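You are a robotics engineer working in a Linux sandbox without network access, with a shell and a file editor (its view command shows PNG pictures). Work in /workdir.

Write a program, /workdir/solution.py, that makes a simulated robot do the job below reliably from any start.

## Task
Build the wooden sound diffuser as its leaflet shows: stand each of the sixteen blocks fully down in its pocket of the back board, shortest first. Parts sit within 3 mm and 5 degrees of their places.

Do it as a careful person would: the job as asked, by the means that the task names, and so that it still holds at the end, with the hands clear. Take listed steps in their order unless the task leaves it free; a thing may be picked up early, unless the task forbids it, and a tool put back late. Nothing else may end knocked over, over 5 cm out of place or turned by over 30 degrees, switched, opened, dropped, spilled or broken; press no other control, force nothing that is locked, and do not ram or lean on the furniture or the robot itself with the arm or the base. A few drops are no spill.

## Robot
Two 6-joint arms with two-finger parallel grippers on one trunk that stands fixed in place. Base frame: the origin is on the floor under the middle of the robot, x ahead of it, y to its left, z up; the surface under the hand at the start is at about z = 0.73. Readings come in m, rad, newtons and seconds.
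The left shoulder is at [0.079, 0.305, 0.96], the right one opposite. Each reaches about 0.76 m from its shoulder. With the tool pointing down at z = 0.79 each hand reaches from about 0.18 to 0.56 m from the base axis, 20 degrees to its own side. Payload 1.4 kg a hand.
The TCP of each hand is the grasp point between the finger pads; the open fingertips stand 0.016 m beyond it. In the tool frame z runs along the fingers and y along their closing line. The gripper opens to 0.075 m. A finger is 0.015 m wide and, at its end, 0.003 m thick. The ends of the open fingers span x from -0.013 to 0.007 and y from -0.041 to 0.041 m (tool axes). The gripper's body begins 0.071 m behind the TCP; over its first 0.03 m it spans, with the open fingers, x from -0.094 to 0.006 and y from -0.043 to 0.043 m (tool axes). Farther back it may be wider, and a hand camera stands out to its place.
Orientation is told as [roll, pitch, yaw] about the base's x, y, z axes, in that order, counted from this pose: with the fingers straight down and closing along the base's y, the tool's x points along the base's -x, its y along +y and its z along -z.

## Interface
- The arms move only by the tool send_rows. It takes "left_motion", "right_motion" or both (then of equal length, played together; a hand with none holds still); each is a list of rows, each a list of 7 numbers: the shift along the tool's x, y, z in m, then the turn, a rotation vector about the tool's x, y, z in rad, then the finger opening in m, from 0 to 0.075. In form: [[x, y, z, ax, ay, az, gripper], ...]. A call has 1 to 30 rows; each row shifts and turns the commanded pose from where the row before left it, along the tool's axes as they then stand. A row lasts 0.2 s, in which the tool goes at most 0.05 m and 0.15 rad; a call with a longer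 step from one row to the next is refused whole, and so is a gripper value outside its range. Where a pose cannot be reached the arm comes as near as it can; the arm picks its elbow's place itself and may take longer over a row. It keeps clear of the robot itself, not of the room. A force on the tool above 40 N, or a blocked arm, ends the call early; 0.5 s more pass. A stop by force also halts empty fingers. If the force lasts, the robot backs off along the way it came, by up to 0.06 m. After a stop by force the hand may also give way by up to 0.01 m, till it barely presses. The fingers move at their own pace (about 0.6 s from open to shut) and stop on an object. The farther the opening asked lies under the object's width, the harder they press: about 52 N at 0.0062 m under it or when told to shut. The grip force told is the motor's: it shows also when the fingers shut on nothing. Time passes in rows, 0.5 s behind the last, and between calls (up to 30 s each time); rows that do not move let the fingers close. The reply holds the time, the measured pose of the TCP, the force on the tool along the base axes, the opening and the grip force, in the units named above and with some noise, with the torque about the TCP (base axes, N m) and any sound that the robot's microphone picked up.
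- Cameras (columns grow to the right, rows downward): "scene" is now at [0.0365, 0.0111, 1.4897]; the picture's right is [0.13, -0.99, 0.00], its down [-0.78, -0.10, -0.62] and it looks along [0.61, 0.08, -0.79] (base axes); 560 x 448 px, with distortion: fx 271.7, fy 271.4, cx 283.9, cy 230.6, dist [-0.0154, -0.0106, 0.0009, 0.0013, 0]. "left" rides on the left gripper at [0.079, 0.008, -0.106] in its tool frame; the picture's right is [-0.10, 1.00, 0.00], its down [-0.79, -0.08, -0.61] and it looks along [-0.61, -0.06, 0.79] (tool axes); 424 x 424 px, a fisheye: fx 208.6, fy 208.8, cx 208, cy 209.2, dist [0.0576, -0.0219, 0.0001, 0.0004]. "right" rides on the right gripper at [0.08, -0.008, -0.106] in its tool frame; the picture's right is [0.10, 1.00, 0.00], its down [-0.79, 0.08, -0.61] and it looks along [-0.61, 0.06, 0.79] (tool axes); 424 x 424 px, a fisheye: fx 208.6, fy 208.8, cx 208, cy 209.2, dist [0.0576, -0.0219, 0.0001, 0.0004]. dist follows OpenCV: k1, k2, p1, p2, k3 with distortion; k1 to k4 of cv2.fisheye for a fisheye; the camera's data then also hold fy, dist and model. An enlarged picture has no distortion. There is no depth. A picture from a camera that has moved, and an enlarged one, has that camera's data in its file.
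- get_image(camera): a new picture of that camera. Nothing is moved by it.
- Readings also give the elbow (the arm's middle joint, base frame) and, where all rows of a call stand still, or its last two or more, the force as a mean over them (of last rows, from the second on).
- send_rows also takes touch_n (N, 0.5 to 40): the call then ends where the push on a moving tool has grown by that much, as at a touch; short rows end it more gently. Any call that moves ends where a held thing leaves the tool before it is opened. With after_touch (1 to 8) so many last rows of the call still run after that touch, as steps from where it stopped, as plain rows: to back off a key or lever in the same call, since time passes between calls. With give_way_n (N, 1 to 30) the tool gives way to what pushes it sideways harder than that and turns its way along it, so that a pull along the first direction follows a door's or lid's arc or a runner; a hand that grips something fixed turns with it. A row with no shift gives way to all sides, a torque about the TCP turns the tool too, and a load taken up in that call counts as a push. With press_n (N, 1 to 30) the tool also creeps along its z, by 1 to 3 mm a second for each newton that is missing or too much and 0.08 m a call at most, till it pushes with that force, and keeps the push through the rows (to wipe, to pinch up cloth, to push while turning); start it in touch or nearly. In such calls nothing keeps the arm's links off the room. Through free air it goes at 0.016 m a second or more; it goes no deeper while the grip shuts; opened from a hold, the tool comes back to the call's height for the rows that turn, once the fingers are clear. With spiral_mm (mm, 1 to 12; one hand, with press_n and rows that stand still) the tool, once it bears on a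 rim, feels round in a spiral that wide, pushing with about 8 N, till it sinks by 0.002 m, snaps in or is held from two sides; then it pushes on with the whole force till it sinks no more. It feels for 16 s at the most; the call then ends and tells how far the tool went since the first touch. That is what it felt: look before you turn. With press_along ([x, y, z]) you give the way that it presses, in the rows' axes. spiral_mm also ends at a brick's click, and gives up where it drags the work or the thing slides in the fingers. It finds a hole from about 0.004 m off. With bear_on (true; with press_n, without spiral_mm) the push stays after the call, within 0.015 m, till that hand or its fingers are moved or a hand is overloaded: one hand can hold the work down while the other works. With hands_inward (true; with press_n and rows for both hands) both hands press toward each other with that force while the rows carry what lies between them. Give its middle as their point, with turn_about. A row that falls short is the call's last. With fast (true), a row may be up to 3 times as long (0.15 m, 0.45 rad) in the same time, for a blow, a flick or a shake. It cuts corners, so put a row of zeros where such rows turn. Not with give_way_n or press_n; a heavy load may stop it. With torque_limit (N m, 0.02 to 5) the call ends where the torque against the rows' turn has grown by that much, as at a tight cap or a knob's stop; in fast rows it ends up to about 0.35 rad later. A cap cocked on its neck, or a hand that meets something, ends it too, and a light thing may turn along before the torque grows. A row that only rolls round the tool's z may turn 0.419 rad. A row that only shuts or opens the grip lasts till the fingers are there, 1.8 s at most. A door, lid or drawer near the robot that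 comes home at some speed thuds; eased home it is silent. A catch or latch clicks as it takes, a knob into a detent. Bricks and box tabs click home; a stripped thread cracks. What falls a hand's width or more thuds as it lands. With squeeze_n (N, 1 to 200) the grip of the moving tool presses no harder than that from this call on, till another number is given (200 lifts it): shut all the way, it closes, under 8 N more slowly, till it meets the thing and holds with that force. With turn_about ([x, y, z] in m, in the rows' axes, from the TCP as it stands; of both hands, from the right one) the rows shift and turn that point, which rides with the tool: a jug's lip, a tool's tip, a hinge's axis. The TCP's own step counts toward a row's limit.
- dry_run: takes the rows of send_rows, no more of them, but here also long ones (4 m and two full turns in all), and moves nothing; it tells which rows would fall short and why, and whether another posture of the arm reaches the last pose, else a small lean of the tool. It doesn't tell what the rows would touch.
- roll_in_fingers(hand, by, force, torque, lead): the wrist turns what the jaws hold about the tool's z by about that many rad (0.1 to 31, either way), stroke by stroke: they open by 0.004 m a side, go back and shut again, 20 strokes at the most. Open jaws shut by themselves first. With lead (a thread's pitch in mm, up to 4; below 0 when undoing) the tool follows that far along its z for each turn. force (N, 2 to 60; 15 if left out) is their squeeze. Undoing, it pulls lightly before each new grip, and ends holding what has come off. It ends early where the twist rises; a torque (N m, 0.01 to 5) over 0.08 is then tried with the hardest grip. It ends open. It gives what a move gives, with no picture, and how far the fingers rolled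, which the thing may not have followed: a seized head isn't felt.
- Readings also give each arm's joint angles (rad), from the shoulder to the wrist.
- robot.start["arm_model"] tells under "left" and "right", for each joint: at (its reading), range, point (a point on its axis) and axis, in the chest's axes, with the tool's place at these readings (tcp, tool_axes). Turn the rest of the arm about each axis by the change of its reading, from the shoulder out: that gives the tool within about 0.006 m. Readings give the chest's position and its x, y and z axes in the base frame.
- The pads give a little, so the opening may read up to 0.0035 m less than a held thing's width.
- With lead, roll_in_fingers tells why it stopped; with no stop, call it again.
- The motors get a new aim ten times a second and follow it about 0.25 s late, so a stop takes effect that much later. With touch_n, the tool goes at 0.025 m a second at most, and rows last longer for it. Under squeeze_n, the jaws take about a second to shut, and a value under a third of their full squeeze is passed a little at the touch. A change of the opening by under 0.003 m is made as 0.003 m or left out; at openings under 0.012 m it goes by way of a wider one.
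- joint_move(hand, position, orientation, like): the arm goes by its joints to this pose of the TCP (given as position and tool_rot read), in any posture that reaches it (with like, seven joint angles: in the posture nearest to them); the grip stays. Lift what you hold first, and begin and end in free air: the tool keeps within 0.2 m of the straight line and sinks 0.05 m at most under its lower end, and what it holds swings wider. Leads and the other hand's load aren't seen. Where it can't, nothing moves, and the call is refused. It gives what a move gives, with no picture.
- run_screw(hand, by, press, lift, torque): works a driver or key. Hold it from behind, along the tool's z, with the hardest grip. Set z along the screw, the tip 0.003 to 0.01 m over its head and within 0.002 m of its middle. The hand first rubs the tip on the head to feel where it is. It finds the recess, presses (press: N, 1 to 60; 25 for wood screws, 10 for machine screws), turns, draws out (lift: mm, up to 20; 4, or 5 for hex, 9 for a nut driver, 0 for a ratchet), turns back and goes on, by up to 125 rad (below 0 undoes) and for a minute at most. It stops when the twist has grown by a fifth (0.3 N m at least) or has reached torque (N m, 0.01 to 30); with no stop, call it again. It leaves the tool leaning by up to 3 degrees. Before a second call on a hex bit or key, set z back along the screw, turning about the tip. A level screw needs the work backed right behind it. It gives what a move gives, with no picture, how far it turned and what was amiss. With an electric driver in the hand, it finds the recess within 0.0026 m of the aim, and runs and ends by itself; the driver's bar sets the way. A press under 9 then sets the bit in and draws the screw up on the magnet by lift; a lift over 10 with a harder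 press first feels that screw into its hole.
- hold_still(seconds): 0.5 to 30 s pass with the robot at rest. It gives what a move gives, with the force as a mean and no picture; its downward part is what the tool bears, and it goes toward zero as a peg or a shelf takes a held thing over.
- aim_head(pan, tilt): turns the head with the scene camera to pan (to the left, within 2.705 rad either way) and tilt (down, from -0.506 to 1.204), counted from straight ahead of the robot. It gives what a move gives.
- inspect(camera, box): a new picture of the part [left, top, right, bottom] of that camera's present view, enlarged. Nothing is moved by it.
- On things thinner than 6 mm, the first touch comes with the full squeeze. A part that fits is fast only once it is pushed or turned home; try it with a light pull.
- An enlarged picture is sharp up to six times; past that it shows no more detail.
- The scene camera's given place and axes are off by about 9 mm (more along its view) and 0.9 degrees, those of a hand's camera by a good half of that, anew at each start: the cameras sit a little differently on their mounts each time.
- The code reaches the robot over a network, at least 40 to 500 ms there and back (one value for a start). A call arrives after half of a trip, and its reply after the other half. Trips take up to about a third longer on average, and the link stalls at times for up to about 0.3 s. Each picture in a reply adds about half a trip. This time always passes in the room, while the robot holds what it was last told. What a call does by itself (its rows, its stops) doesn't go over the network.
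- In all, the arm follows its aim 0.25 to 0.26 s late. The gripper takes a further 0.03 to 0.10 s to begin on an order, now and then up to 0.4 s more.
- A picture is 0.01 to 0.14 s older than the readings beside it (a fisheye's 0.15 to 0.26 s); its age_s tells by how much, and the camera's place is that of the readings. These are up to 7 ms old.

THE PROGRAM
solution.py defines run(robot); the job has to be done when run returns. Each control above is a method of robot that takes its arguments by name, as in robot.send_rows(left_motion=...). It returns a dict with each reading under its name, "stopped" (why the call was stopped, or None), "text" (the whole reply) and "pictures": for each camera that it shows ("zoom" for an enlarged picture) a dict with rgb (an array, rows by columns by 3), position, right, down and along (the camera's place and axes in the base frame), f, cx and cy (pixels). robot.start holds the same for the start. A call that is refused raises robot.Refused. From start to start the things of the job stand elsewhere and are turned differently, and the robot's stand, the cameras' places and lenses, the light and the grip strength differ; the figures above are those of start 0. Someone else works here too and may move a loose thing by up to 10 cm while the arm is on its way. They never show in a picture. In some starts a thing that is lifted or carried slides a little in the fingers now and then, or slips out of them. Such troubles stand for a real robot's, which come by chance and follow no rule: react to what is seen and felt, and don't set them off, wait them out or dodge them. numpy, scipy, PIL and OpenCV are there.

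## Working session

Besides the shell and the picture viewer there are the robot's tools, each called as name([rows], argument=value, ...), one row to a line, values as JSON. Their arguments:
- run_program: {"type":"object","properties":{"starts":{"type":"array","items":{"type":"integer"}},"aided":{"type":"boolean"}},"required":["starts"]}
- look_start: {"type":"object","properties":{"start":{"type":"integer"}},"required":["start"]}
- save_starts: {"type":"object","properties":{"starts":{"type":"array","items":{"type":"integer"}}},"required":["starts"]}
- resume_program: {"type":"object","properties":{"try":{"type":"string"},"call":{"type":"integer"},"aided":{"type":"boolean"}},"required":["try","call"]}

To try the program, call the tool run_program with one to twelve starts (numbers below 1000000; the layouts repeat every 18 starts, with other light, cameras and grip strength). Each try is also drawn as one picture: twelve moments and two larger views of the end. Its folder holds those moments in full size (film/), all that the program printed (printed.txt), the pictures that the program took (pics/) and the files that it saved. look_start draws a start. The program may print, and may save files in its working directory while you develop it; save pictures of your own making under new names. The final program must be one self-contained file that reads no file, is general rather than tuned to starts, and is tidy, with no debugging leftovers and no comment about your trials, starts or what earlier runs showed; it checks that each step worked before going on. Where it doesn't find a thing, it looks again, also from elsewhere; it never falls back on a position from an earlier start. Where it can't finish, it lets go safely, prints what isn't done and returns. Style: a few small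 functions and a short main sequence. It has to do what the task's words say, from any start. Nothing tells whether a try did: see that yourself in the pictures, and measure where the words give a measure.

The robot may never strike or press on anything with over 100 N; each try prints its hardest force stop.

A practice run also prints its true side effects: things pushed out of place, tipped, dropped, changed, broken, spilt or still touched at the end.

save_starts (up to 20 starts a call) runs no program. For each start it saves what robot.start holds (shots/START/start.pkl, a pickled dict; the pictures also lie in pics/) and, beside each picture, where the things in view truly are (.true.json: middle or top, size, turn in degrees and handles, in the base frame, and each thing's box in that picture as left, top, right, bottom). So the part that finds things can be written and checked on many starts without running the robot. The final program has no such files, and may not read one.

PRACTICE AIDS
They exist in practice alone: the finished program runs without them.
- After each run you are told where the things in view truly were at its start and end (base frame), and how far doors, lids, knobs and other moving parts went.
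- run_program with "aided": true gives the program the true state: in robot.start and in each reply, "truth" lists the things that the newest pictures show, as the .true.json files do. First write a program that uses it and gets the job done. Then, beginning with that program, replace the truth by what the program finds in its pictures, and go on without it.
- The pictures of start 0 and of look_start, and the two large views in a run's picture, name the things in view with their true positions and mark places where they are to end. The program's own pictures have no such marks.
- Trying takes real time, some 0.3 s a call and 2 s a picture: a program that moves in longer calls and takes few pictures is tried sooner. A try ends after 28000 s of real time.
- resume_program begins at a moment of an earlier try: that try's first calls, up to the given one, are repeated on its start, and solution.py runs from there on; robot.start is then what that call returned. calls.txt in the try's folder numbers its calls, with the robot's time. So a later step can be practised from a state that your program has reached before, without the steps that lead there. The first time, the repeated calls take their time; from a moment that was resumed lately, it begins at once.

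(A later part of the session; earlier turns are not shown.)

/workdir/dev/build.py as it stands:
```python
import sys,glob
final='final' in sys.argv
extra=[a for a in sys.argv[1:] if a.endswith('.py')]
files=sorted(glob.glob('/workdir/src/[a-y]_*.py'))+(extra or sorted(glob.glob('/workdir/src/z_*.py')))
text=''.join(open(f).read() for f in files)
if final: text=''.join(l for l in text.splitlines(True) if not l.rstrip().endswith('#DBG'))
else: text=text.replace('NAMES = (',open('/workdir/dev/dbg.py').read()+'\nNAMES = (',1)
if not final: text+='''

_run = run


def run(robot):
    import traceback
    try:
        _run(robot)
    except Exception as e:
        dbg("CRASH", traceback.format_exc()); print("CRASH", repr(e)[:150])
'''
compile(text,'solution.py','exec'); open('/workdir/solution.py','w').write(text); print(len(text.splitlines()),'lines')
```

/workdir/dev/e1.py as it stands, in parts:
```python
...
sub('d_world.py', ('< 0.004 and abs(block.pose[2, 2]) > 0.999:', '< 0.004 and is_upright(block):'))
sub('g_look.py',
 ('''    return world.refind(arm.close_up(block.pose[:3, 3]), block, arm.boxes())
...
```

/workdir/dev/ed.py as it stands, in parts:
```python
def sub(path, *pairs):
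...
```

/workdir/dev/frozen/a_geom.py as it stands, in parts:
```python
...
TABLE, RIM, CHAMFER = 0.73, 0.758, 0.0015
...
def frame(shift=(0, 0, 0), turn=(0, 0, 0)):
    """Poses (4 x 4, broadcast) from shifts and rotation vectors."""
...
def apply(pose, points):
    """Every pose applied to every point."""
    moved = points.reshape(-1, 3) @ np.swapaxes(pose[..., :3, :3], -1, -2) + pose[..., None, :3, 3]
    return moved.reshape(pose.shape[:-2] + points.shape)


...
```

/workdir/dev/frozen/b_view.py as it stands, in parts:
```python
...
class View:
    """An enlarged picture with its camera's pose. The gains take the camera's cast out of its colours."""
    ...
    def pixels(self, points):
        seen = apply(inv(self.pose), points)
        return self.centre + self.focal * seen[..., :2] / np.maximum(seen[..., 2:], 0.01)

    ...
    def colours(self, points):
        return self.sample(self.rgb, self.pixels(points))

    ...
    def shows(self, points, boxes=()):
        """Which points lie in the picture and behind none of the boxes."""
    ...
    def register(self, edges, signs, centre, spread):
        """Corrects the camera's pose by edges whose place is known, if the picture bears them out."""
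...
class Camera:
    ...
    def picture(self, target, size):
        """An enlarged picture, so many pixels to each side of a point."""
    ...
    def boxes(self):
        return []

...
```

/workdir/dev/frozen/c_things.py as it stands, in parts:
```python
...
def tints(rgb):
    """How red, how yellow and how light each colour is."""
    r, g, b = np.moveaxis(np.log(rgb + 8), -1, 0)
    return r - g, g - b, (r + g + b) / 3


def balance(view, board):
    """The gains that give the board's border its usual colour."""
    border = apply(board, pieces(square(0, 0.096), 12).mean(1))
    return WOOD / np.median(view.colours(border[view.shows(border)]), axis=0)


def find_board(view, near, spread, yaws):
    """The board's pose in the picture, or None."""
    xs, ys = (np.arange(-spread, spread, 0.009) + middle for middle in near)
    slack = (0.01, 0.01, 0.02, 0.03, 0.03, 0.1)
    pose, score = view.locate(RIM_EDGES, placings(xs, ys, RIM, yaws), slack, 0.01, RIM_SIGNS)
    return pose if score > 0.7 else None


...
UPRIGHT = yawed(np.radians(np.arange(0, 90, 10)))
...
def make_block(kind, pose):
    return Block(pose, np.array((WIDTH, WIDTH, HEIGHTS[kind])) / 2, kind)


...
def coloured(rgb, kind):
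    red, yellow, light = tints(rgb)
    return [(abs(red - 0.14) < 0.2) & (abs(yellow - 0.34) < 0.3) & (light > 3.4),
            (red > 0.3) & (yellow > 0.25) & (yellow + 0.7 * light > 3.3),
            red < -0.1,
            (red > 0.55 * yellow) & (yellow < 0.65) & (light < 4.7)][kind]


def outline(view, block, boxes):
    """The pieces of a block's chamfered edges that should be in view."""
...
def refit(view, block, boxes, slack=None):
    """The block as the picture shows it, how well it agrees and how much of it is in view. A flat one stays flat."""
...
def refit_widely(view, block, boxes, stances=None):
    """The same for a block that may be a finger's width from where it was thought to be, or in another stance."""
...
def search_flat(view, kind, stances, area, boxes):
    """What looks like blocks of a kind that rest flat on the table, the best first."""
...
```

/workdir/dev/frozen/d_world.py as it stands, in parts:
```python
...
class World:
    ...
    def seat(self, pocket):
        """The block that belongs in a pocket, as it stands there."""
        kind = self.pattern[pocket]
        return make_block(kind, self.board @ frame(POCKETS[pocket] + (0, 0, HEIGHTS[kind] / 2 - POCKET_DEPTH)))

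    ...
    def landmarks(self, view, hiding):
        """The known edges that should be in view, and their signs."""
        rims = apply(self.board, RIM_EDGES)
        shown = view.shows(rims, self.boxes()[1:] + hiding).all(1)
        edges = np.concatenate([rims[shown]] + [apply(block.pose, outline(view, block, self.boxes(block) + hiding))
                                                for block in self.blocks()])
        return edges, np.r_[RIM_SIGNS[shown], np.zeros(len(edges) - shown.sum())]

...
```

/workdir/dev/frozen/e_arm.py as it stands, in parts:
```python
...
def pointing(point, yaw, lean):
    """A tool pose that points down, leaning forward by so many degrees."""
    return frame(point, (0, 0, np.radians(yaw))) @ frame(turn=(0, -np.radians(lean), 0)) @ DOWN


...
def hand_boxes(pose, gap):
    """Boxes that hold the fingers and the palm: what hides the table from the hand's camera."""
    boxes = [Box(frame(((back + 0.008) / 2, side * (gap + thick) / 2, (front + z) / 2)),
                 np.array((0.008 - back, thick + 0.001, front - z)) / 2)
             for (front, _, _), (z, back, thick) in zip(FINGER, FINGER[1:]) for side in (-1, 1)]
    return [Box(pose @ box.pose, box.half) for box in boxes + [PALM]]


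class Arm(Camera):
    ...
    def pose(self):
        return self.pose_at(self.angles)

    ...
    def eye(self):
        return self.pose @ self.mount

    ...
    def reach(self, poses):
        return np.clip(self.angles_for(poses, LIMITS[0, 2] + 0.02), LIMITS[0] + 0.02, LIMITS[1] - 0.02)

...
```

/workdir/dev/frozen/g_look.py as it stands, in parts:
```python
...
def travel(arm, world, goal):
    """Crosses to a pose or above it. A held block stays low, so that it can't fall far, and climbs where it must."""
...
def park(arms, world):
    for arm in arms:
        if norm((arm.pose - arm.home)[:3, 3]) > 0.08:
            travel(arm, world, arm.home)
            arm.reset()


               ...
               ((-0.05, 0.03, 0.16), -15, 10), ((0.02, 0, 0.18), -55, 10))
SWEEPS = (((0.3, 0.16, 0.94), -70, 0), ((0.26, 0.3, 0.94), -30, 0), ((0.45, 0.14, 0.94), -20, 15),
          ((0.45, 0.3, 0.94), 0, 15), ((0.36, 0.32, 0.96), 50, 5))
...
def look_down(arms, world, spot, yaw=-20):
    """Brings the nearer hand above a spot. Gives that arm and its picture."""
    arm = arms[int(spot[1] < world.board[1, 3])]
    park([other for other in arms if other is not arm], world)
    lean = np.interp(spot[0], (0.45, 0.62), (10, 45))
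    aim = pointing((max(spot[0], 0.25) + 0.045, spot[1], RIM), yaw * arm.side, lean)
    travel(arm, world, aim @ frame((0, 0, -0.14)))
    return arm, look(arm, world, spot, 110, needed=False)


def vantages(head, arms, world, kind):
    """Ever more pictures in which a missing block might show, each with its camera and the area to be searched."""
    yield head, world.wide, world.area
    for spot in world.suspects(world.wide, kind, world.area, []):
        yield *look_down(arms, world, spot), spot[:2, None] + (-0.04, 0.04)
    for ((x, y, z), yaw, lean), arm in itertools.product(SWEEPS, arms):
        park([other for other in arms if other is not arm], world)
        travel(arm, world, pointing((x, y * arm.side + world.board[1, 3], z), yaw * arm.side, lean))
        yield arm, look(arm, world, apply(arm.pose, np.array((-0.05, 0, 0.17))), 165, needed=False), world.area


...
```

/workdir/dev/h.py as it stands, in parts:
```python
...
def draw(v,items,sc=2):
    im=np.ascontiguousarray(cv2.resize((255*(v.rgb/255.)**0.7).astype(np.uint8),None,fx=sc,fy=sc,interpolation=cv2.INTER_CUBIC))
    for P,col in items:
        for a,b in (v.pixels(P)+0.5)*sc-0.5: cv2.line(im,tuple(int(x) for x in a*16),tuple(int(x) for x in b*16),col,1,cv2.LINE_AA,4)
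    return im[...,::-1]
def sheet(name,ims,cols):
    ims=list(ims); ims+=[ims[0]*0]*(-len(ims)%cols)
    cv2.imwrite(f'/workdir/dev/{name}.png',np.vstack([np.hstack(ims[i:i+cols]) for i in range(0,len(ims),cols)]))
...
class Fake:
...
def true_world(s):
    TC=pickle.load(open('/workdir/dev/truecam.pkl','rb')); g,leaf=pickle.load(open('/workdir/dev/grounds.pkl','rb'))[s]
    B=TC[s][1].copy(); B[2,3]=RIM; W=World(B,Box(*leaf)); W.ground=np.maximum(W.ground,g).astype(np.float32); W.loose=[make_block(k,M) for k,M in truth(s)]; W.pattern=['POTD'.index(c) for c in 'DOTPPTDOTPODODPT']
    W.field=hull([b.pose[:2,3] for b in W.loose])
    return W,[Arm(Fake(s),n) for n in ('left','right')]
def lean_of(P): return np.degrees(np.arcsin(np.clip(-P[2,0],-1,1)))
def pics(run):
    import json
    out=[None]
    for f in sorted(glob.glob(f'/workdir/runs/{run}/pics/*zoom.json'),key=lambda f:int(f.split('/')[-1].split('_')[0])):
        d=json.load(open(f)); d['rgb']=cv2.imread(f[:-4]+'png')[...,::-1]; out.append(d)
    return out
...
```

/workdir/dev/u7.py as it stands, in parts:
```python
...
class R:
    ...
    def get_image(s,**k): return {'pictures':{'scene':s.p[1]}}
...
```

```bash
cd /workdir/dev; cat > u2.py <<'E'
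from h import *
P=pics('041_start575'); W,arms=true_world(17)
W.loose=[b for b in W.loose if b.kind>0]
for p in range(16):
    if W.pattern[p]==0 and norm(W.seat(p).pose[:2,3]-(.298,-.025))>.01: W.seated[p]=W.seat(p)
spots=np.array([b.pose[:2,3] for b in W.loose]+[(.199,.214)]); W.area=np.c_[spots.min(0)-.12,spots.max(0)+.12]
mount=arms[0].mount; ims=[]
def view_of(n):
    v=View(P[n]); hb=hand_boxes(v.pose@inv(mount),.075)
    B=find_board(v,W.board[:2,3],.05,np.linspace(-.1,.1,5))
    if B is not None: v.pose=W.board@inv(B)@v.pose
    ok=v.register(*W.landmarks(v,hand_boxes(v.pose@inv(mount),.075)),np.array((.2,.16,.75)),.006 if B is not None else .03)
    return v,ok,hand_boxes(v.pose@inv(mount),.075)
g=balance(view_of(133)[0],W.board)
T=make_block(0,frame((.159,.159,.745),(0,0,np.radians(5))))
for n in map(int,sys.argv[1:]):
    v,ok,hb=view_of(n); v.rgb=v.rgb*np.float32(g); boxes=W.boxes()+hb
    r=refit(v,T,boxes); f=search_flat(v,0,UPRIGHT,W.area,boxes)
    top=apply(T.pose,np.array([(0.01,0,.015),(0.01,.01,.015),(-.01,0,.015)]))
    print(n,ok,v.pose[:3,3],'true: score %.2f shown %.2f edges %.2f'%r[1:],r.block.pose[:2,3],'tints',np.array(tints(v.colours(top)))[:,0],coloured(v.colours(top),0),v.shows(top,boxes),[(x.block.pose[:2,3],round(x.score,2)) for x in f])
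    if n==73:
        O=make_block(0,frame((.199,.214,.745))); print('old',len(outline(v,O,boxes)),refit(v,O,boxes)[1:],refit_widely(v,O,boxes)[1:])
    im=draw(v,[(W.landmarks(v,hb)[0],(0,255,0)),(apply(T.pose,outline(v,T,boxes)),(255,0,255))],1); c=np.clip(v.pixels(T.pose[:3,3]).astype(int),160,np.array(im.shape[1::-1])-160); ims.append(im[c[1]-160:c[1]+160,c[0]-160:c[0]+160])
sheet('z',ims,4)
E
python u2.py 73 82 100 118 133 151 426 427 440 441 447 448
```

```text
73 False [0.195 0.225 0.91 ] true: score 0.15 shown 0.67 edges 0.23 [0.163 0.168] tints [0.367 0.334 2.604] [False False False] [ True  True False] []
old 16 (np.float64(0.1368421052631579), 0.5, np.float64(0.21052631578947367)) (np.float64(0.3078947368421053), 0.5, np.float64(0.47368421052631576))
82 True [0.182 0.259 0.979] true: score 0.22 shown 0.33 edges 0.22 [0.162 0.153] tints [0.237 0.464 4.506] [ True  True  True] [ True  True False] []
100 True [0.181 0.219 0.978] true: score 0.09 shown 0.33 edges 0.09 [0.161 0.159] tints [0.222 0.469 4.518] [ True  True  True] [ True  True False] []
118 True [0.183 0.191 0.983] true: score 0.09 shown 0.33 edges 0.09 [0.161 0.16 ] tints [0.217 0.455 4.676] [ True  True  True] [ True  True False] []
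133 True [0.282 0.192 1.041] true: score 0.08 shown 0.66 edges 0.08 [0.161 0.162] tints [0.209 0.432 4.561] [ True  True  True] [ True  True False] []
151 True [0.189 0.303 1.039] true: score 0.27 shown 0.33 edges 0.27 [0.159 0.16 ] tints [0.211 0.432 4.549] [ True  True  True] [ True  True False] []
426 True [0.178 0.106 0.98 ] true: score 0.38 shown 0.33 edges 0.38 [0.162 0.155] tints [0.206 0.409 4.621] [ True  True  True] [ True  True False] []
427 True [0.178 0.106 0.981] true: score 0.20 shown 0.33 edges 0.20 [0.161 0.157] tints [0.202 0.406 4.54 ] [ True  True  True] [ True  True False] []
440 True [0.158 0.162 0.944] true: score 0.00 shown 0.00 edges 0.00 [0.16  0.159] tints [0.217 0.369 3.957] [ True False False] [False False False] []
441 True [0.16  0.16  0.932] true: score 0.00 shown 0.00 edges 0.00 [0.158 0.159] tints [0.    0.    2.079] [False False False] [False False False] []
447 True [0.169 0.112 0.989] true: score 0.00 shown 0.33 edges 0.00 [0.158 0.158] tints [0.237 0.421 4.439] [ True  True False] [ True  True False] []
448 False [0.144 0.102 0.927] true: score 0.00 shown 0.00 edges 0.00 [0.159 0.159] tints [0.039 0.043 3.499] [ True False False] [False False False] []
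```

View /workdir/dev/z.png

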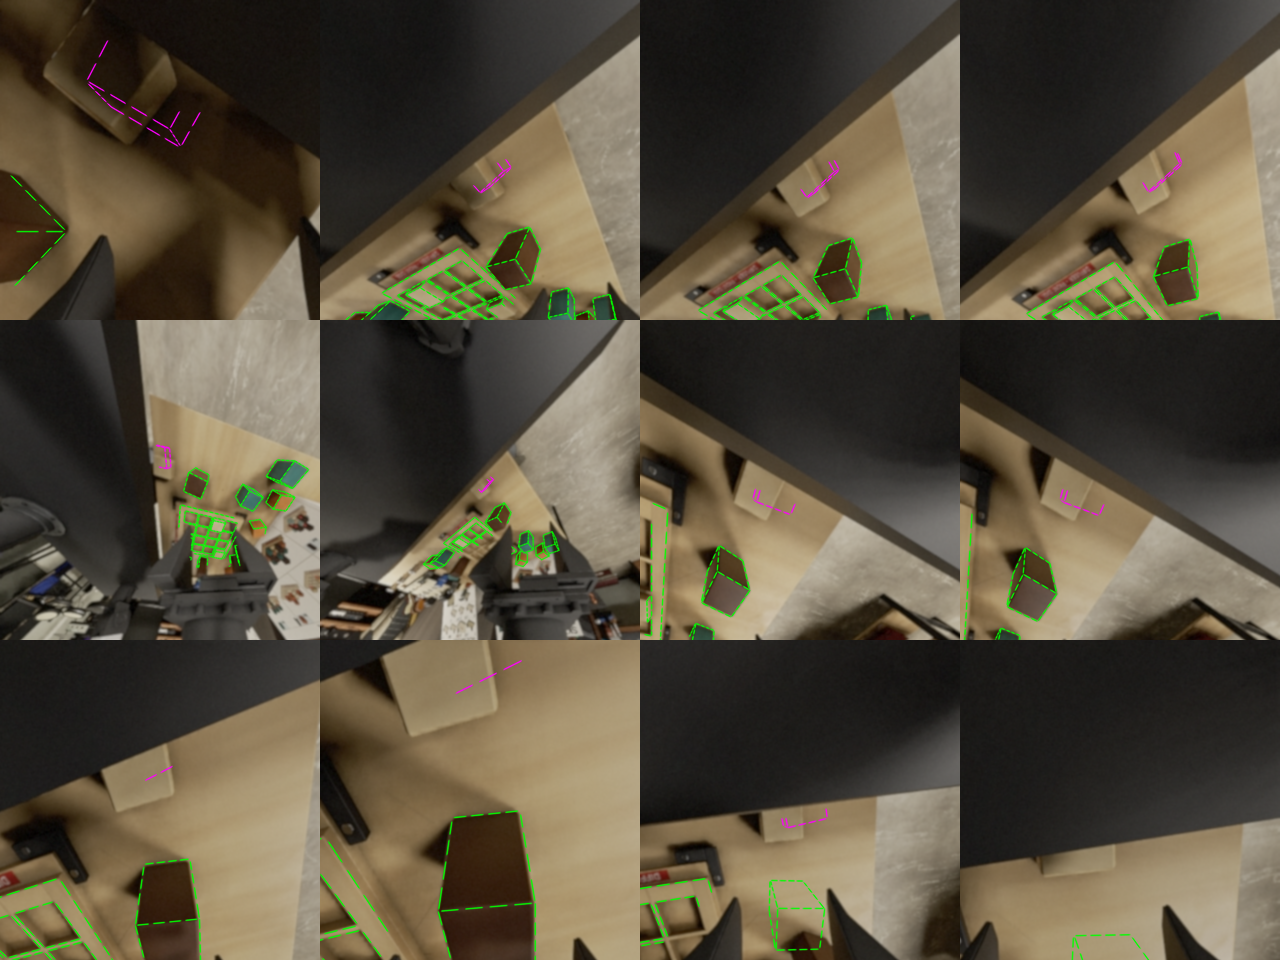

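```bash
cd /workdir/dev; python - <<'E'
from ed import sub
sub('g_look.py',
 ('"""Brings the nearer hand above a spot. Gives that arm and its picture."""','"""Brings the nearer hand above a spot, so that the robot\'s plate doesn\'t hide it. Gives that arm and its picture."""'),
 ('''    lean = np.interp(spot[0], (0.45, 0.62), (10, 45))
    aim = pointing((max(spot[0], 0.25) + 0.045, spot[1], RIM), yaw * arm.side, lean)''',
  '''    lean = np.interp(spot[0], (0.21, 0.28, 0.45, 0.62), (-25, 10, 10, 45))
    aim = pointing((max(spot[0], 0.21) + 0.045, spot[1], RIM), yaw * arm.side, lean)'''),
 ('''        yield *look_down(arms, world, spot), spot[:2, None] + (-0.04, 0.04)
''','''        yield *look_down(arms, world, spot), spot[:2, None] + (-0.04, 0.04)
    for spot in [block.pose[:3, 3] for block in world.lost if block.kind == kind][-1:]:
        yield *look_down(arms, world, spot), spot[:2, None] + (-0.12, 0.12)
'''),
 ('((0.26, 0.3, 0.94), -30, 0)','((0.3, 0.25, 0.9), -20, -25)'))
E
cat > u3.py <<'E'
from h import *
class Sim(Arm):
    def reset(s): pass
    def follow(s,corners,speed,rest=2): s.angles=np.array(corners)[-1]
def look(*a,**k): return None
W,_=true_world(17); arms=[Sim(Fake(17),n) for n in ('left','right')]
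for a in arms: a.angles=a.reach(a.home)
def tell(a,spot):
    s=apply(inv(a.eye),spot); e=a.eye[:3,3]
    return '%s cam(%.2f,%.2f,%.2f) lean%.0f off%.0f sees%.3f'%(a.name[0],*e,lean_of(a.pose),np.degrees(np.arccos(s[2]/norm(s))),.167-.03*(e[0]-.167)/(e[2]-.79))
for x in (.165,.2,.24,.27):
  for y in (.22,.12,0,-.1,-.2,-.35):
    spot=np.array((x,y,.75)); out=[]
    for yaw in (-20,25):
        try: out.append(tell(look_down(arms,W,spot,yaw)[0],spot))
        except Mishap as e: out.append(str(e))
    park(arms,W)
    print(x,y,' | '.join(out))
(x,y,z),yaw,lean=SWEEPS[1]
for a in arms:
    travel(a,W,pointing((x,y*a.side+W.board[1,3],z),yaw*a.side,lean)); print(tell(a,np.array((.17,a.pose[1,3],.75))),apply(a.pose,np.array((-.05,0,.17))))
E
python u3.py; cat dsum_out.txt
```

```text
Traceback (most recent call last):
  File "/workdir/dev/u3.py", line 15, in <module>
    try: out.append(tell(look_down(arms,W,spot,yaw)[0],spot))
                         ~~~~~~~~~^^^^^^^^^^^^^^^^^
  File "<string>", line 1276, in look_down
  File "<string>", line 1185, in look
  File "<string>", line 263, in picture
AttributeError: 'Fake' object has no attribute 'inspect'
```

```bash
cd /workdir/dev; sed -i 's/^def look(\*a,\*\*k): return None/import h; h.look=lambda *a,**k: None/' u3.py; python u3.py; cat dsum_out.txt
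```

```text
0.165 0.22 l cam(0.29,0.22,1.01) lean-25 off36 sees0.151 | l cam(0.28,0.24,1.01) lean-25 off37 sees0.152
0.165 0.12 l cam(0.29,0.12,1.01) lean-24 off37 sees0.151 | l cam(0.28,0.14,1.01) lean-25 off37 sees0.152
0.165 0 l cam(0.29,-0.00,0.99) lean-10 off53 sees0.149 | l cam(0.28,0.02,1.01) lean-25 off37 sees0.152
0.165 -0.1 r cam(0.29,-0.09,1.01) lean-22 off40 sees0.150 | r cam(0.28,-0.12,1.01) lean-25 off37 sees0.152
0.165 -0.2 r cam(0.29,-0.20,1.01) lean-25 off37 sees0.151 | r cam(0.28,-0.22,1.01) lean-25 off37 sees0.152
0.165 -0.35 r cam(0.29,-0.35,1.02) lean-25 off36 sees0.151 | r cam(0.28,-0.37,1.03) lean-25 off36 sees0.153
0.2 0.22 l cam(0.29,0.22,1.01) lean-25 off30 sees0.151 | l cam(0.28,0.24,1.01) lean-25 off30 sees0.152
0.2 0.12 l cam(0.29,0.12,1.01) lean-24 off31 sees0.151 | l cam(0.28,0.14,1.01) lean-25 off30 sees0.152
0.2 0 l cam(0.29,-0.00,0.99) lean-10 off47 sees0.149 | l cam(0.28,0.02,1.01) lean-25 off30 sees0.152
0.2 -0.1 r cam(0.29,-0.09,1.01) lean-22 off34 sees0.150 | r cam(0.28,-0.12,1.01) lean-25 off31 sees0.152
0.2 -0.2 r cam(0.29,-0.20,1.01) lean-25 off30 sees0.151 | r cam(0.28,-0.22,1.01) lean-25 off31 sees0.152
0.2 -0.35 r cam(0.29,-0.35,1.02) lean-25 off30 sees0.151 | r cam(0.28,-0.37,1.03) lean-25 off30 sees0.153
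0.24 0.22 l cam(0.25,0.24,1.01) lean-10 off29 sees0.155 | l cam(0.25,0.21,1.01) lean-10 off29 sees0.156
0.24 0.12 l cam(0.25,0.14,1.01) lean-10 off29 sees0.155 | l cam(0.25,0.11,1.01) lean-10 off29 sees0.156
0.24 0 l cam(0.25,0.02,1.01) lean-10 off29 sees0.155 | l cam(0.25,-0.01,1.01) lean-10 off29 sees0.156
0.24 -0.1 r cam(0.26,-0.12,1.01) lean-10 off29 sees0.155 | r cam(0.25,-0.09,1.01) lean-10 off30 sees0.156
0.24 -0.2 r cam(0.26,-0.22,1.01) lean-10 off29 sees0.155 | r cam(0.25,-0.19,1.01) lean-10 off30 sees0.156
0.24 -0.35 r cam(0.26,-0.37,1.02) lean-10 off29 sees0.156 | r cam(0.25,-0.34,1.02) lean-10 off30 sees0.156
0.27 0.22 l cam(0.22,0.26,1.00) lean5 off29 sees0.159 | l cam(0.22,0.18,1.00) lean5 off29 sees0.159
0.27 0.12 l cam(0.22,0.16,1.00) lean5 off29 sees0.159 | l cam(0.22,0.08,1.00) lean5 off29 sees0.159
0.27 0 l cam(0.22,0.04,1.00) lean5 off29 sees0.159 | l cam(0.22,-0.04,1.00) lean5 off29 sees0.159
0.27 -0.1 r cam(0.22,-0.14,1.00) lean5 off29 sees0.159 | r cam(0.22,-0.06,1.00) lean5 off30 sees0.159
0.27 -0.2 r cam(0.22,-0.24,1.00) lean5 off29 sees0.159 | r cam(0.22,-0.16,1.00) lean5 off30 sees0.159
0.27 -0.35 r cam(0.22,-0.39,1.00) lean5 off30 sees0.159 | r cam(0.22,-0.31,1.00) lean5 off30 sees0.159
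l cam(0.28,0.22,1.03) lean-25 off32 sees0.153 [0.275 0.211 0.725]
r cam(0.28,-0.31,1.03) lean-25 off32 sees0.153 [ 0.275 -0.307  0.725]
```

```bash
cd /workdir/dev; python - <<'E'
from ed import sub
sub('g_look.py', ('(0.21, 0.28, 0.45, 0.62)','(0.21, 0.25, 0.45, 0.62)'),
 ("""Brings the nearer hand above a spot, so that the robot's plate doesn't hide it. Gives that arm and its picture.""","""Brings the nearer hand above a spot, looking past the robot's plate. Gives that arm and its picture."""))
E
cd ..; python dev/build.py; cat dev/dsum_out.txt
```

```text
1719 lines
```

run_program(starts=[575])

```text
start 575: the program ran to its end; ended at 1079 s after 609 calls; force stops 1, the hardest at 40 N; side effects: none; picture: runs/042_start575/film.png
truly, at the start (base frame, m): pale diffuser block middle [0.409, -0.206, 0.745], turned -84.0 degrees; pale diffuser block middle [0.329, 0.153, 0.745], turned -179.0 degrees; pale diffuser block middle [0.199, 0.214, 0.745], turned 0.0 degrees; pale diffuser block middle [0.49, -0.33, 0.745], turned 74.0 degrees; orange diffuser block middle [0.483, 0.036, 0.755], turned -155.0 degrees; orange diffuser block middle [0.255, -0.32, 0.755], turned 63.0 degrees; orange diffuser block middle [0.491, -0.26, 0.755], turned -137.0 degrees; orange diffuser block middle [0.493, 0.143, 0.755], turned 96.0 degrees; teal diffuser block middle [0.397, 0.13, 0.765], turned -98.0 degrees; teal diffuser block middle [0.356, -0.294, 0.765], turned 34.0 degrees; teal diffuser block middle [0.26, -0.235, 0.765], turned -5.0 degrees; teal diffuser block middle [0.456, 0.204, 0.765], turned -7.0 degrees; dark diffuser block middle [0.338, -0.215, 0.775], turned -96.0 degrees; dark diffuser block middle [0.483, -0.091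, 0.775], turned 120.0 degrees; dark diffuser block middle [0.259, 0.134, 0.775], turned 170.0 degrees; dark diffuser block middle [0.483, -0.163, 0.775], turned -65.0 degrees
truly, at the end (base frame, m): pale diffuser block middle [0.253, -0.069, 0.76], turned 0.0 degrees; pale diffuser block middle [0.343, 0.02, 0.76], turned 89.0 degrees; pale diffuser block middle [0.297, -0.025, 0.76], turned 0.0 degrees; pale diffuser block middle [0.387, -0.114, 0.76], turned -1.0 degrees; orange diffuser block middle [0.387, -0.025, 0.77], turned 180.0 degrees; orange diffuser block middle [0.253, 0.02, 0.77], turned 90.0 degrees; orange diffuser block middle [0.343, -0.114, 0.77], turned -90.0 degrees; orange diffuser block middle [0.298, -0.069, 0.77], turned 90.0 degrees; teal diffuser block middle [0.253, -0.115, 0.78], turned 180.0 degrees; teal diffuser block middle [0.387, -0.07, 0.78], turned 180.0 degrees; teal diffuser block middle [0.343, -0.025, 0.78], turned -91.0 degrees; teal diffuser block middle [0.298, 0.02, 0.78], turned 0.0 degrees; dark diffuser block middle [0.343, -0.069, 0.79], turned 0.0 degrees; dark diffuser block middle [0.387, 0.02, 0.79], turned 90.0 degrees; dark diffuser block middle [0.253, -0.024, 0.79], turned 90.0 degrees; dark diffuser block middle [0.297, -0.114, 0.79], turned 0.0 degrees
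Trying anew: the fingers do not get down beside the block.
All sixteen blocks are in their pockets.
```

```bash
cd /workdir; grep -n -E "MOVE|MISHAP|LOST|FOUND|SECOND|fits|stances|margin|RESET|MISS|doubt" runs/042_start575/dbg.txt | sed -n 1,45p | cut -c1-170; grep -i -n "stop" runs/042_start575/calls.txt | head; cat dev/dsum_out.txt
```

```text
11:34 p10 RESET [ 0.  -0.1 -0.   0.1  0.1  0. ]
19:47 p13 RESET [ 0.  -0.1 -0.1  0.   0.   0. ]
21:47 p15   fits scene []
24:55 p24   fits left [(0.49, False), (0.5, False), (0.51, False), (0.63, False), (0.69, True), (0.79, True)]
27:74 p26   stances [(0.9, np.True_), (0.9, np.True_), (0.65, np.False_)]
28:74 p26 SECOND [0.2  0.22 0.74] [-0.  0.  1.] 0.69 -> 0.90 0.88 moved 2 True
29:74 p26 FOUND pale [0.2  0.22 0.74] [ 0. -0.  1.]
31:78 p26 RESET [-0.1  0.3  0.   0.  -0.   0.1]
45:99 p32 RESET [ 0.2 -0.   0.1  0.  -0.  -0. ]
59:119 p38 RESET [ 0.3 -0.2  0.   0.   0.1  0. ]
61:119 p38 MOVE pale left 4 1.1 [0.33 0.16 0.74] lean 15  [0.34 0.02]
66:130 p40 margin 0.006 at grasp [ 2.3  0.2  0.6 -0.3  0.3  0. ]
82:167 p46 RESET [-0.7  0.3 -1.2  0.  -0.2 -0. ]
85:167 p48 MOVE pale right 3 1.3 [ 0.41 -0.21  0.74] lean 20  [ 0.39 -0.11]
90:179 p50 MISS [-0.    0.04  0.01 -0.05  0.01 -0.  ]
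91:179 p50 margin 0.012 at grasp [ -5.6  -0.  -13.4   0.3  -0.1  -0.3]
92:181 p50 MISHAP the fingers do not get down beside the block
94:188 p50 RESET [-0.1  0.  -0.1 -0.1  0.  -0. ]
95:188 p51 doubt pale [ 0.41 -0.21  0.74] 0.26 1.00
96:188 p52 doubt pale [ 0.41 -0.21  0.74] 0.16 0.91
97:188 p52 LOST pale [ 0.41 -0.21  0.74]
99:188 p53   fits scene [(0.69, True), (0.89, True)]
100:188 p53 FOUND pale [ 0.42 -0.23  0.74] [-0.  0.  1.]
114:214 p59 RESET [ 0.1  0.   0.1 -0.   0.1 -0.1]
128:234 p65 RESET [ 0.1 -0.3  0.   0.   0.1 -0.1]
130:234 p65 MOVE pale right 3 1.1 [ 0.49 -0.33  0.74] lean 10  [ 0.39 -0.11]
135:245 p67 margin 0.016 at grasp [ 1.3  0.1  0.5 -0.  -0.1 -0. ]
159:299 p76 RESET [ 0.2  0.1 -0.7 -0.1  0.1  0. ]
162:299 p78 MOVE pale right 14 1.4 [ 0.42 -0.23  0.74] lean 30  [ 0.25 -0.07]
167:310 p80 margin 0.016 at grasp [ 3.6 -0.2  0.5  0.   0.6 -0.1]
183:354 p86 RESET [-0.   0.6 -0.1  0.   0.1  0. ]
186:354 p88 MOVE dark left None 4.5 [0.26 0.14 0.77] lean 10  [0.26 0.1 ]
191:365 p90 margin 0.016 at grasp [ 0.1  0.1 -0.  -0.1  0.  -0.1]
197:379 p93 MISS [-0.    0.03  0.01 -0.04  0.    0.  ]
200:391 p93 RESET [ 0.1 -0.1 -0.1 -0.   0.   0. ]
203:391 p95 MOVE pale left 9 3.6 [0.2  0.22 0.74] lean -15  [ 0.3  -0.02]
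208:404 p97 margin 0.016 at grasp [ 1.3  1.1  0.3 -0.1  0.2 -0.2]
226:440 p103 RESET [ 0.5 -0.3 -0.  -0.   0.2  0.1]
229:440 p105 MOVE orange right 12 0.8 [ 0.26 -0.32  0.76] lean 10  [0.25 0.02]
234:452 p107 margin 0.016 at grasp [ 1.   0.2  1.  -0.1  0.3  0.1]
250:491 p113 RESET [ 0.4  0.  -0.3  0.   0.1  0. ]
253:491 p115 MOVE orange left 1 0.8 [0.48 0.04 0.75] lean 15  [ 0.39 -0.02]
258:502 p117 margin 0.016 at grasp [-2.1  0.5 -1.2 -0.2 -0.2  0.1]
274:537 p123 RESET [ 0.1  0.  -0.   0.  -0.  -0. ]
277:537 p125 MOVE orange right 7 0.8 [ 0.49 -0.26  0.75] lean 20  [ 0.34 -0.11]
pv1 18 layouts; moves 313 time 61.5556 floor 2.58333 clutter 0.15 plate 0.161111
```

resume_program(try="041_start575", call=177)

```text
start 575: the program ran to its end; ended at 314 s after 0 calls; force stops 0; side effects: none; picture: runs/043_start575/film.png
truly, at the start (base frame, m): pale diffuser block middle [0.409, -0.206, 0.745], turned -84.0 degrees; pale diffuser block middle [0.329, 0.153, 0.745], turned -179.0 degrees; pale diffuser block middle [0.199, 0.214, 0.745], turned 0.0 degrees; pale diffuser block middle [0.49, -0.33, 0.745], turned 74.0 degrees; orange diffuser block middle [0.483, 0.036, 0.755], turned -155.0 degrees; orange diffuser block middle [0.255, -0.32, 0.755], turned 63.0 degrees; orange diffuser block middle [0.491, -0.26, 0.755], turned -137.0 degrees; orange diffuser block middle [0.493, 0.143, 0.755], turned 96.0 degrees; teal diffuser block middle [0.397, 0.13, 0.765], turned -98.0 degrees; teal diffuser block middle [0.356, -0.294, 0.765], turned 34.0 degrees; teal diffuser block middle [0.26, -0.235, 0.765], turned -5.0 degrees; teal diffuser block middle [0.456, 0.204, 0.765], turned -7.0 degrees; dark diffuser block middle [0.338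, -0.215, 0.775], turned -96.0 degrees; dark diffuser block middle [0.483, -0.091, 0.775], turned 120.0 degrees; dark diffuser block middle [0.259, 0.134, 0.775], turned 170.0 degrees; dark diffuser block middle [0.483, -0.163, 0.775], turned -65.0 degrees
truly, at the end (base frame, m): pale diffuser block middle [0.253, -0.069, 0.76], turned 0.0 degrees; pale diffuser block middle [0.343, 0.02, 0.76], turned 91.0 degrees; pale diffuser block middle [0.171, 0.14, 0.745], turned -3.0 degrees; pale diffuser block middle [0.387, -0.115, 0.76], turned 0.0 degrees; orange diffuser block middle [0.483, 0.036, 0.755], turned -155.0 degrees; orange diffuser block middle [0.255, -0.32, 0.755], turned 63.0 degrees; orange diffuser block middle [0.491, -0.26, 0.755], turned -137.0 degrees; orange diffuser block middle [0.493, 0.143, 0.755], turned 96.0 degrees; teal diffuser block middle [0.397, 0.13, 0.765], turned -98.0 degrees; teal diffuser block middle [0.356, -0.294, 0.765], turned 34.0 degrees; teal diffuser block middle [0.26, -0.235, 0.765], turned -5.0 degrees; teal diffuser block middle [0.456, 0.204, 0.765], turned -7.0 degrees; dark diffuser block middle [0.338, -0.215, 0.775], turned -96.0 degrees; dark diffuser block middle [0.483, -0.091, 0.775], turned 120.0 degrees; dark diffuser block middle [0.259, 0.134, 0.775], turned 170.0 degrees; dark diffuser block middle [0.483, -0.163, 0.775], turned -65.0 degrees
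CRASH KeyError('scene')
```

```bash
cd /workdir; grep -E "force|RESET" runs/042_start575/dbg.txt | awk '/force/{print} /RESET/{print}' | grep -B1 -A1 -E "force.* (3[0-9]|4[0-9]|2[5-9])\.[0-9]\]" | cut -c1-120; grep -c "" runs/042_start575/calls.txt; awk '$4=="joint_move"{print $2}' runs/042_start575/calls.txt | tr '\n' ' '; cat dev/dsum_out.txt
```

```text
609
33.7 46.8 78.4 98.9 119.4 167.0 187.7 213.8 234.2 298.6 353.5 390.7 440.4 490.7 536.8 588.7 627.8 642.1 697.9 748.5 812.1 864.1 909.5 970.3 1026.0 1077.6 pv1 18 layouts; moves 313 time 61.5556 floor 2.58333 clutter 0.15 plate 0.161111
pv5 18 layouts; moves 313 time 63.1667 floor 2.13889 clutter 0.161111 plate 0.0833333
```

```bash
cd /workdir; awk '$1>=598 && $1<=645' runs/042_start575/dbg.txt | cut -c1-150; cat > dev/shim.py <<'E'


_run = run


def run(robot):
    robot.start["pictures"] = {c: robot.get_image(camera=c)["pictures"][c] for c in ("scene", "left", "right")}
    return _run(robot)
E
cat dev/shim.py >> solution.py
```

```text
600 p137 trim 1 [ 2.53 -0.53  5.87]
603 p137 margin 0.016 at grasp [-0.3 -0.9  0.5 -0.  -0.  -0. ]
604 p137 gap 39.2
606 p138 held kept 0.91 [-1.6 -0.3  0. ] slid 1.00 [-1.  -0.3 -1.2] 
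606 p138 travel left lifts [ 0.    9.92 42.42 36.58 30.5 ]  tries 1 lack 0.0
612 p139 look left score 0.86 fix [ 5.4  2.9  4.4 -0.2  0.8 -0.5]
612 p140 held kept 1.00 [ 0.3 -0.6  0.1] slid 1.00 [ 1.1 -0.6 -1.3] 
617 p141 look left score 0.90 fix [-0.1  1.6 -0.6 -0.3  0.2 -0. ]
622 p141 trim 2 [ 0.39 -0.11 -0.88]
624 p141 hover [ 0.4 -1.1  2.3 -0.4  0.   0. ] landed [-0.7 -0.1 -1. ] [-1.0]
628 p141 RESET [ 0.1  0.5 -0.3  0.  -0.  -0. ]
628 p141 force [-0.2, 0.1, -0.6] j2 0.21
628 p141 PUSHED [  1.    0.2 -12.    0.    0.1   0.2]
628 p142 held kept 0.86 [ 0.3  0.1 -0.1] slid 1.00 [-0.6  0.   0.2] 
628 p142 in [  1.1   0.3 -12.1  -0.1   0.1   0.2]
634 p143 look left score 0.86 fix [-0.4 -2.6  1.7  0.3  0.2  0.2]
634 p143 confirm 1 ['10:0.87/0.62/0.4']
634 p143 travel left lifts [30.43  0.    0.    0.    0.  ]  tries 1 lack -39.5
642 p143 RESET [ 0.1  0.  -0.   0.  -0.  -0. ]
642 p145 review ['4:0.87/0.62/0.4', '3:0.83/0.47/0.3', '14:0.84/0.69/0.4', '9:0.76/0.69/0.7', '12:0.76/0.69/0.3', '1:0.84/0.69/0.3', '7:0.89/0.78/0.3'
642 p145 survey 8 8 {} 
642 p145 MOVE teal left 8 0.8 [0.46 0.21 0.76] lean 15  [0.3  0.02]
642 p145 travel left lifts [ 0.    0.    0.    0.   23.87]  tries 1 lack -35.0
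```

resume_program(try="041_start575", call=177)

```text
start 575: the program ran to its end; ended at 315 s after 3 calls; force stops 0; side effects: none; picture: runs/044_start575/film.png
truly, at the start (base frame, m): pale diffuser block middle [0.409, -0.206, 0.745], turned -84.0 degrees; pale diffuser block middle [0.329, 0.153, 0.745], turned -179.0 degrees; pale diffuser block middle [0.199, 0.214, 0.745], turned 0.0 degrees; pale diffuser block middle [0.49, -0.33, 0.745], turned 74.0 degrees; orange diffuser block middle [0.483, 0.036, 0.755], turned -155.0 degrees; orange diffuser block middle [0.255, -0.32, 0.755], turned 63.0 degrees; orange diffuser block middle [0.491, -0.26, 0.755], turned -137.0 degrees; orange diffuser block middle [0.493, 0.143, 0.755], turned 96.0 degrees; teal diffuser block middle [0.397, 0.13, 0.765], turned -98.0 degrees; teal diffuser block middle [0.356, -0.294, 0.765], turned 34.0 degrees; teal diffuser block middle [0.26, -0.235, 0.765], turned -5.0 degrees; teal diffuser block middle [0.456, 0.204, 0.765], turned -7.0 degrees; dark diffuser block middle [0.338, -0.215, 0.775], turned -96.0 degrees; dark diffuser block middle [0.483, -0.091, 0.775], turned 120.0 degrees; dark diffuser block middle [0.259, 0.134, 0.775], turned 170.0 degrees; dark diffuser block middle [0.483, -0.163, 0.775], turned -65.0 degrees
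truly, at the end (base frame, m): pale diffuser block middle [0.253, -0.069, 0.76], turned 0.0 degrees; pale diffuser block middle [0.343, 0.02, 0.76], turned 91.0 degrees; pale diffuser block middle [0.171, 0.14, 0.745], turned -3.0 degrees; pale diffuser block middle [0.387, -0.115, 0.76], turned 0.0 degrees; orange diffuser block middle [0.483, 0.036, 0.755], turned -155.0 degrees; orange diffuser block middle [0.255, -0.32, 0.755], turned 63.0 degrees; orange diffuser block middle [0.491, -0.26, 0.755], turned -137.0 degrees; orange diffuser block middle [0.493, 0.143, 0.755], turned 96.0 degrees; teal diffuser block middle [0.397, 0.13, 0.765], turned -98.0 degrees; teal diffuser block middle [0.356, -0.294, 0.765], turned 34.0 degrees; teal diffuser block middle [0.26, -0.235, 0.765], turned -5.0 degrees; teal diffuser block middle [0.456, 0.204, 0.765], turned -7.0 degrees; dark diffuser block middle [0.338, -0.215, 0.775], turned -96.0 degrees; dark diffuser block middle [0.483, -0.091, 0.775], turned 120.0 degrees; dark diffuser block middle [0.259, 0.134, 0.775], turned 170.0 degrees; dark diffuser block middle [0.483, -0.163, 0.775], turned -65.0 degrees
CRASH RecursionError('maximum recursion depth exceeded')
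```

```bash
cd /workdir; sed -i 's/_run\b/_resumed/g' dev/shim.py; python dev/build.py; cat dev/shim.py >> solution.py; tail -22 solution.py
```

```text
1719 lines
    build(robot, head, arms, world)
    empty = [f"{NAMES[kind]} {len(world.vacant(kind))}" for kind in range(4) if world.vacant(kind)]
    print("Not done: pockets still empty: " + ", ".join(empty) if empty else "All sixteen blocks are in their pockets.")


_run = run


def run(robot):
    import traceback
    try:
        _run(robot)
    except Exception as e:
        dbg("CRASH", traceback.format_exc()); print("CRASH", repr(e)[:150])


_resumed = run


def run(robot):
    robot.start["pictures"] = {c: robot.get_image(camera=c)["pictures"][c] for c in ("scene", "left", "right")}
    return _resumed(robot)
```

resume_program(try="041_start575", call=177)

```text
start 575: the program ran to its end; ended at 5534 s after 3422 calls; force stops 0; side effects: none; picture: runs/045_start575/film.png
truly, at the start (base frame, m): pale diffuser block middle [0.409, -0.206, 0.745], turned -84.0 degrees; pale diffuser block middle [0.329, 0.153, 0.745], turned -179.0 degrees; pale diffuser block middle [0.199, 0.214, 0.745], turned 0.0 degrees; pale diffuser block middle [0.49, -0.33, 0.745], turned 74.0 degrees; orange diffuser block middle [0.483, 0.036, 0.755], turned -155.0 degrees; orange diffuser block middle [0.255, -0.32, 0.755], turned 63.0 degrees; orange diffuser block middle [0.491, -0.26, 0.755], turned -137.0 degrees; orange diffuser block middle [0.493, 0.143, 0.755], turned 96.0 degrees; teal diffuser block middle [0.397, 0.13, 0.765], turned -98.0 degrees; teal diffuser block middle [0.356, -0.294, 0.765], turned 34.0 degrees; teal diffuser block middle [0.26, -0.235, 0.765], turned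 -5.0 degrees; teal diffuser block middle [0.456, 0.204, 0.765], turned -7.0 degrees; dark diffuser block middle [0.338, -0.215, 0.775], turned -96.0 degrees; dark diffuser block middle [0.483, -0.091, 0.775], turned 120.0 degrees; dark diffuser block middle [0.259, 0.134, 0.775], turned 170.0 degrees; dark diffuser block middle [0.483, -0.163, 0.775], turned -65.0 degrees
truly, at the end (base frame, m): pale diffuser block middle [0.252, -0.071, 0.76], turned 0.0 degrees; pale diffuser block middle [0.342, 0.02, 0.76], turned 90.0 degrees; pale diffuser block middle [0.297, -0.026, 0.76], turned 0.0 degrees; pale diffuser block middle [0.387, -0.116, 0.76], turned 0.0 degrees; orange diffuser block middle [0.483, 0.036, 0.755], turned -155.0 degrees; orange diffuser block middle [0.255, -0.32, 0.755], turned 63.0 degrees; orange diffuser block middle [0.491, -0.26, 0.755], turned -137.0 degrees; orange diffuser block middle [0.493, 0.143, 0.755], turned 96.0 degrees; teal diffuser block middle [0.397, 0.13, 0.765], turned -98.0 degrees; teal diffuser block middle [0.356, -0.294, 0.765], turned 34.0 degrees; teal diffuser block middle [0.26, -0.235, 0.765], turned -5.0 degrees; teal diffuser block middle [0.456, 0.204, 0.765], turned -9.0 degrees; dark diffuser block middle [0.338, -0.215, 0.775], turned -96.0 degrees; dark diffuser block middle [0.483, -0.091, 0.775], turned 120.0 degrees; dark diffuser block middle [0.289, 0.139, 0.775], turned 179.0 degrees; dark diffuser block middle [0.483, -0.163, 0.775], turned -65.0 degrees
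Trying anew: the fingers do not get down beside the block.
Trying anew: the block does not go into its pocket.
Trying anew: the block is no longer where it was.
Trying anew: the fingers do not get down beside the block.
Trying anew: stopped in row 8 (right hand): the held thing left the tool; the commanded pose is now the measured one.
Trying anew: the fingers do not hold the block.
Trying anew: the fingers do not hold the block.
Trying anew: the block does not go into its pocket.
Trying anew: the block does not go into its pocket.
Trying anew: the block does not go into its pocket.
Trying anew: the block does not go into its pocket.
Trying anew: the hand can't be lined up.
Trying anew: there is no room for the hand.
Trying anew: the block is no longer where it was.
Trying anew: the block is no longer where it was.
Not done: pockets still empty: pale 2, orange 4, teal 4, dark 4
```

```bash
cd /workdir; grep -E "discovered|MOVE|MISHAP|LOST|FOUND|SECOND.*True|survey|DOUBTED|confirm" runs/045_start575/dbg.txt | sed -n 1,48p | cut -c1-140; cat dev/dsum_out.txt
```

```text
318 p7 discovered 12 [np.int64(3), np.int64(1), np.int64(2), np.int64(0), np.int64(0), np.int64(2), np.int64(3), np.int64(1), np.int64(2), n
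463 p59 SECOND [0.17 0.14 0.74] [-0. -0.  1.] 0.68 -> 0.72 0.91 moved 3 True
463 p59 FOUND pale [0.17 0.14 0.74] [-0. -0.  1.]
751 p181 survey 0 13 {0: 3} 
751 p181 MOVE dark left None 3.8 [0.26 0.14 0.77] lean 10  [0.33 0.16]
788 p188 survey 0 13 {0: 3} 
788 p188 MOVE pale right 14 2.9 [0.17 0.14 0.74] lean -15  [ 0.25 -0.07]
803 p190 MISHAP the fingers do not get down beside the block
812 p192 survey 0 13 {0: 3} 
812 p192 MOVE pale left 14 3.3 [0.17 0.14 0.74] lean -25  [ 0.25 -0.07]
1035 p216 MISHAP the block does not go into its pocket
1060 p220 survey 0 13 {0: 3} 
1060 p220 MOVE pale left 9 1.4 [0.26 0.12 0.74] lean -2  [ 0.3  -0.02]
1104 p228 confirm 1 ['9:0.87/0.62/0.6']
1112 p230 survey 1 12 {0: np.int64(3)} 
1129 p242 SECOND [0.28 0.23 0.75] [ 0.  1. -0.] 0.72 -> 0.69 1.00 moved 3 True
1129 p242 FOUND pale [0.27 0.23 0.75] [0. 1. 0.]
1522 p441 survey 1 13 {0: np.int64(2)} 
1522 p441 MOVE dark left None 4.5 [0.34 0.16 0.77] lean 10  [0.3  0.14]
1526 p442 LOST dark [0.34 0.16 0.77]
1526 p442 MISHAP the block is no longer where it was
2186 p819 survey 1 12 {3: np.int64(1), 0: np.int64(2)} 
2186 p819 MOVE pale left None 4.9 [0.27 0.23 0.75] lean 50  [0.26 0.1 ]
2198 p821 MISHAP the fingers do not get down beside the block
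2204 p823 survey 1 12 {3: np.int64(1), 0: np.int64(2)} 
2204 p823 MOVE pale left None 6.7 [0.27 0.23 0.75] lean 50  [0.29 0.15]
2250 p830 LOST pale [0.29 0.14 0.74]
2250 p831 FOUND dark [0.29 0.14 0.77] [-0.  0.  1.]
2486 p974 SECOND [ 0.25 -0.07  0.76] [-0.03 -0.01  1.  ] 0.84 -> 0.76 0.69 moved 4 True
2486 p974 FOUND pale [ 0.25 -0.07  0.76] [-0.05  0.02  1.  ]
2880 p1189 survey 1 13 {0: np.int64(2)} 
2880 p1189 MOVE pale right None 1.9 [ 0.25 -0.07  0.76] lean 20  [ 0.42 -0.27]
2908 p1193 MISHAP stopped in row 8 (right hand): the held thing left the tool; the commanded pose is now the measured one
2930 p1200 SECOND [ 0.3  -0.11  0.77] [-0.16  0.19  0.97] 0.83 -> 0.87 0.84 moved 3 True
2930 p1200 FOUND pale [ 0.31 -0.11  0.77] [-0.14  0.21  0.97]
3082 p1269 SECOND [ 0.23 -0.03  0.77] [0.04 0.13 0.99] 0.76 -> 0.85 1.00 moved 6 True
3082 p1269 FOUND pale [ 0.24 -0.03  0.78] [0.04 0.16 0.99]
3104 p1279 SECOND [ 0.24 -0.11  0.77] [0.25 0.16 0.96] 0.71 -> 0.77 0.88 moved 8 True
3104 p1279 FOUND pale [ 0.24 -0.11  0.78] [0.02 0.21 0.98]
3150 p1291 survey 1 15 {} 
3150 p1291 MOVE pale right None 1.1 [ 0.24 -0.11  0.78] lean 10  [ 0.42 -0.27]
3165 p1293 LOST pale [ 0.24 -0.11  0.77]
3165 p1293 MISHAP the fingers do not hold the block
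3402 p1400 survey 1 14 {0: np.int64(1)} 
3402 p1400 MOVE pale right None 0.9 [ 0.24 -0.02  0.77] lean 15  [ 0.42 -0.27]
3417 p1402 LOST pale [ 0.24 -0.03  0.78]
3417 p1402 MISHAP the fingers do not hold the block
3647 p1509 survey 1 13 {0: np.int64(2)} 
pv1 18 layouts; moves 313 time 61.5556 floor 2.58333 clutter 0.15 plate 0.161111
pv5 18 layouts; moves 313 time 63.1667 floor 2.13889 clutter 0.161111 plate 0.0833333
pv2 18 layouts; moves 313 time 61.8333 floor 1.62222 clutter 0.122222 plate 0.111111
pv25 18 layouts; moves 313 time 66 floor 1.68889 clutter 0.0833333 plate 0.133333
```

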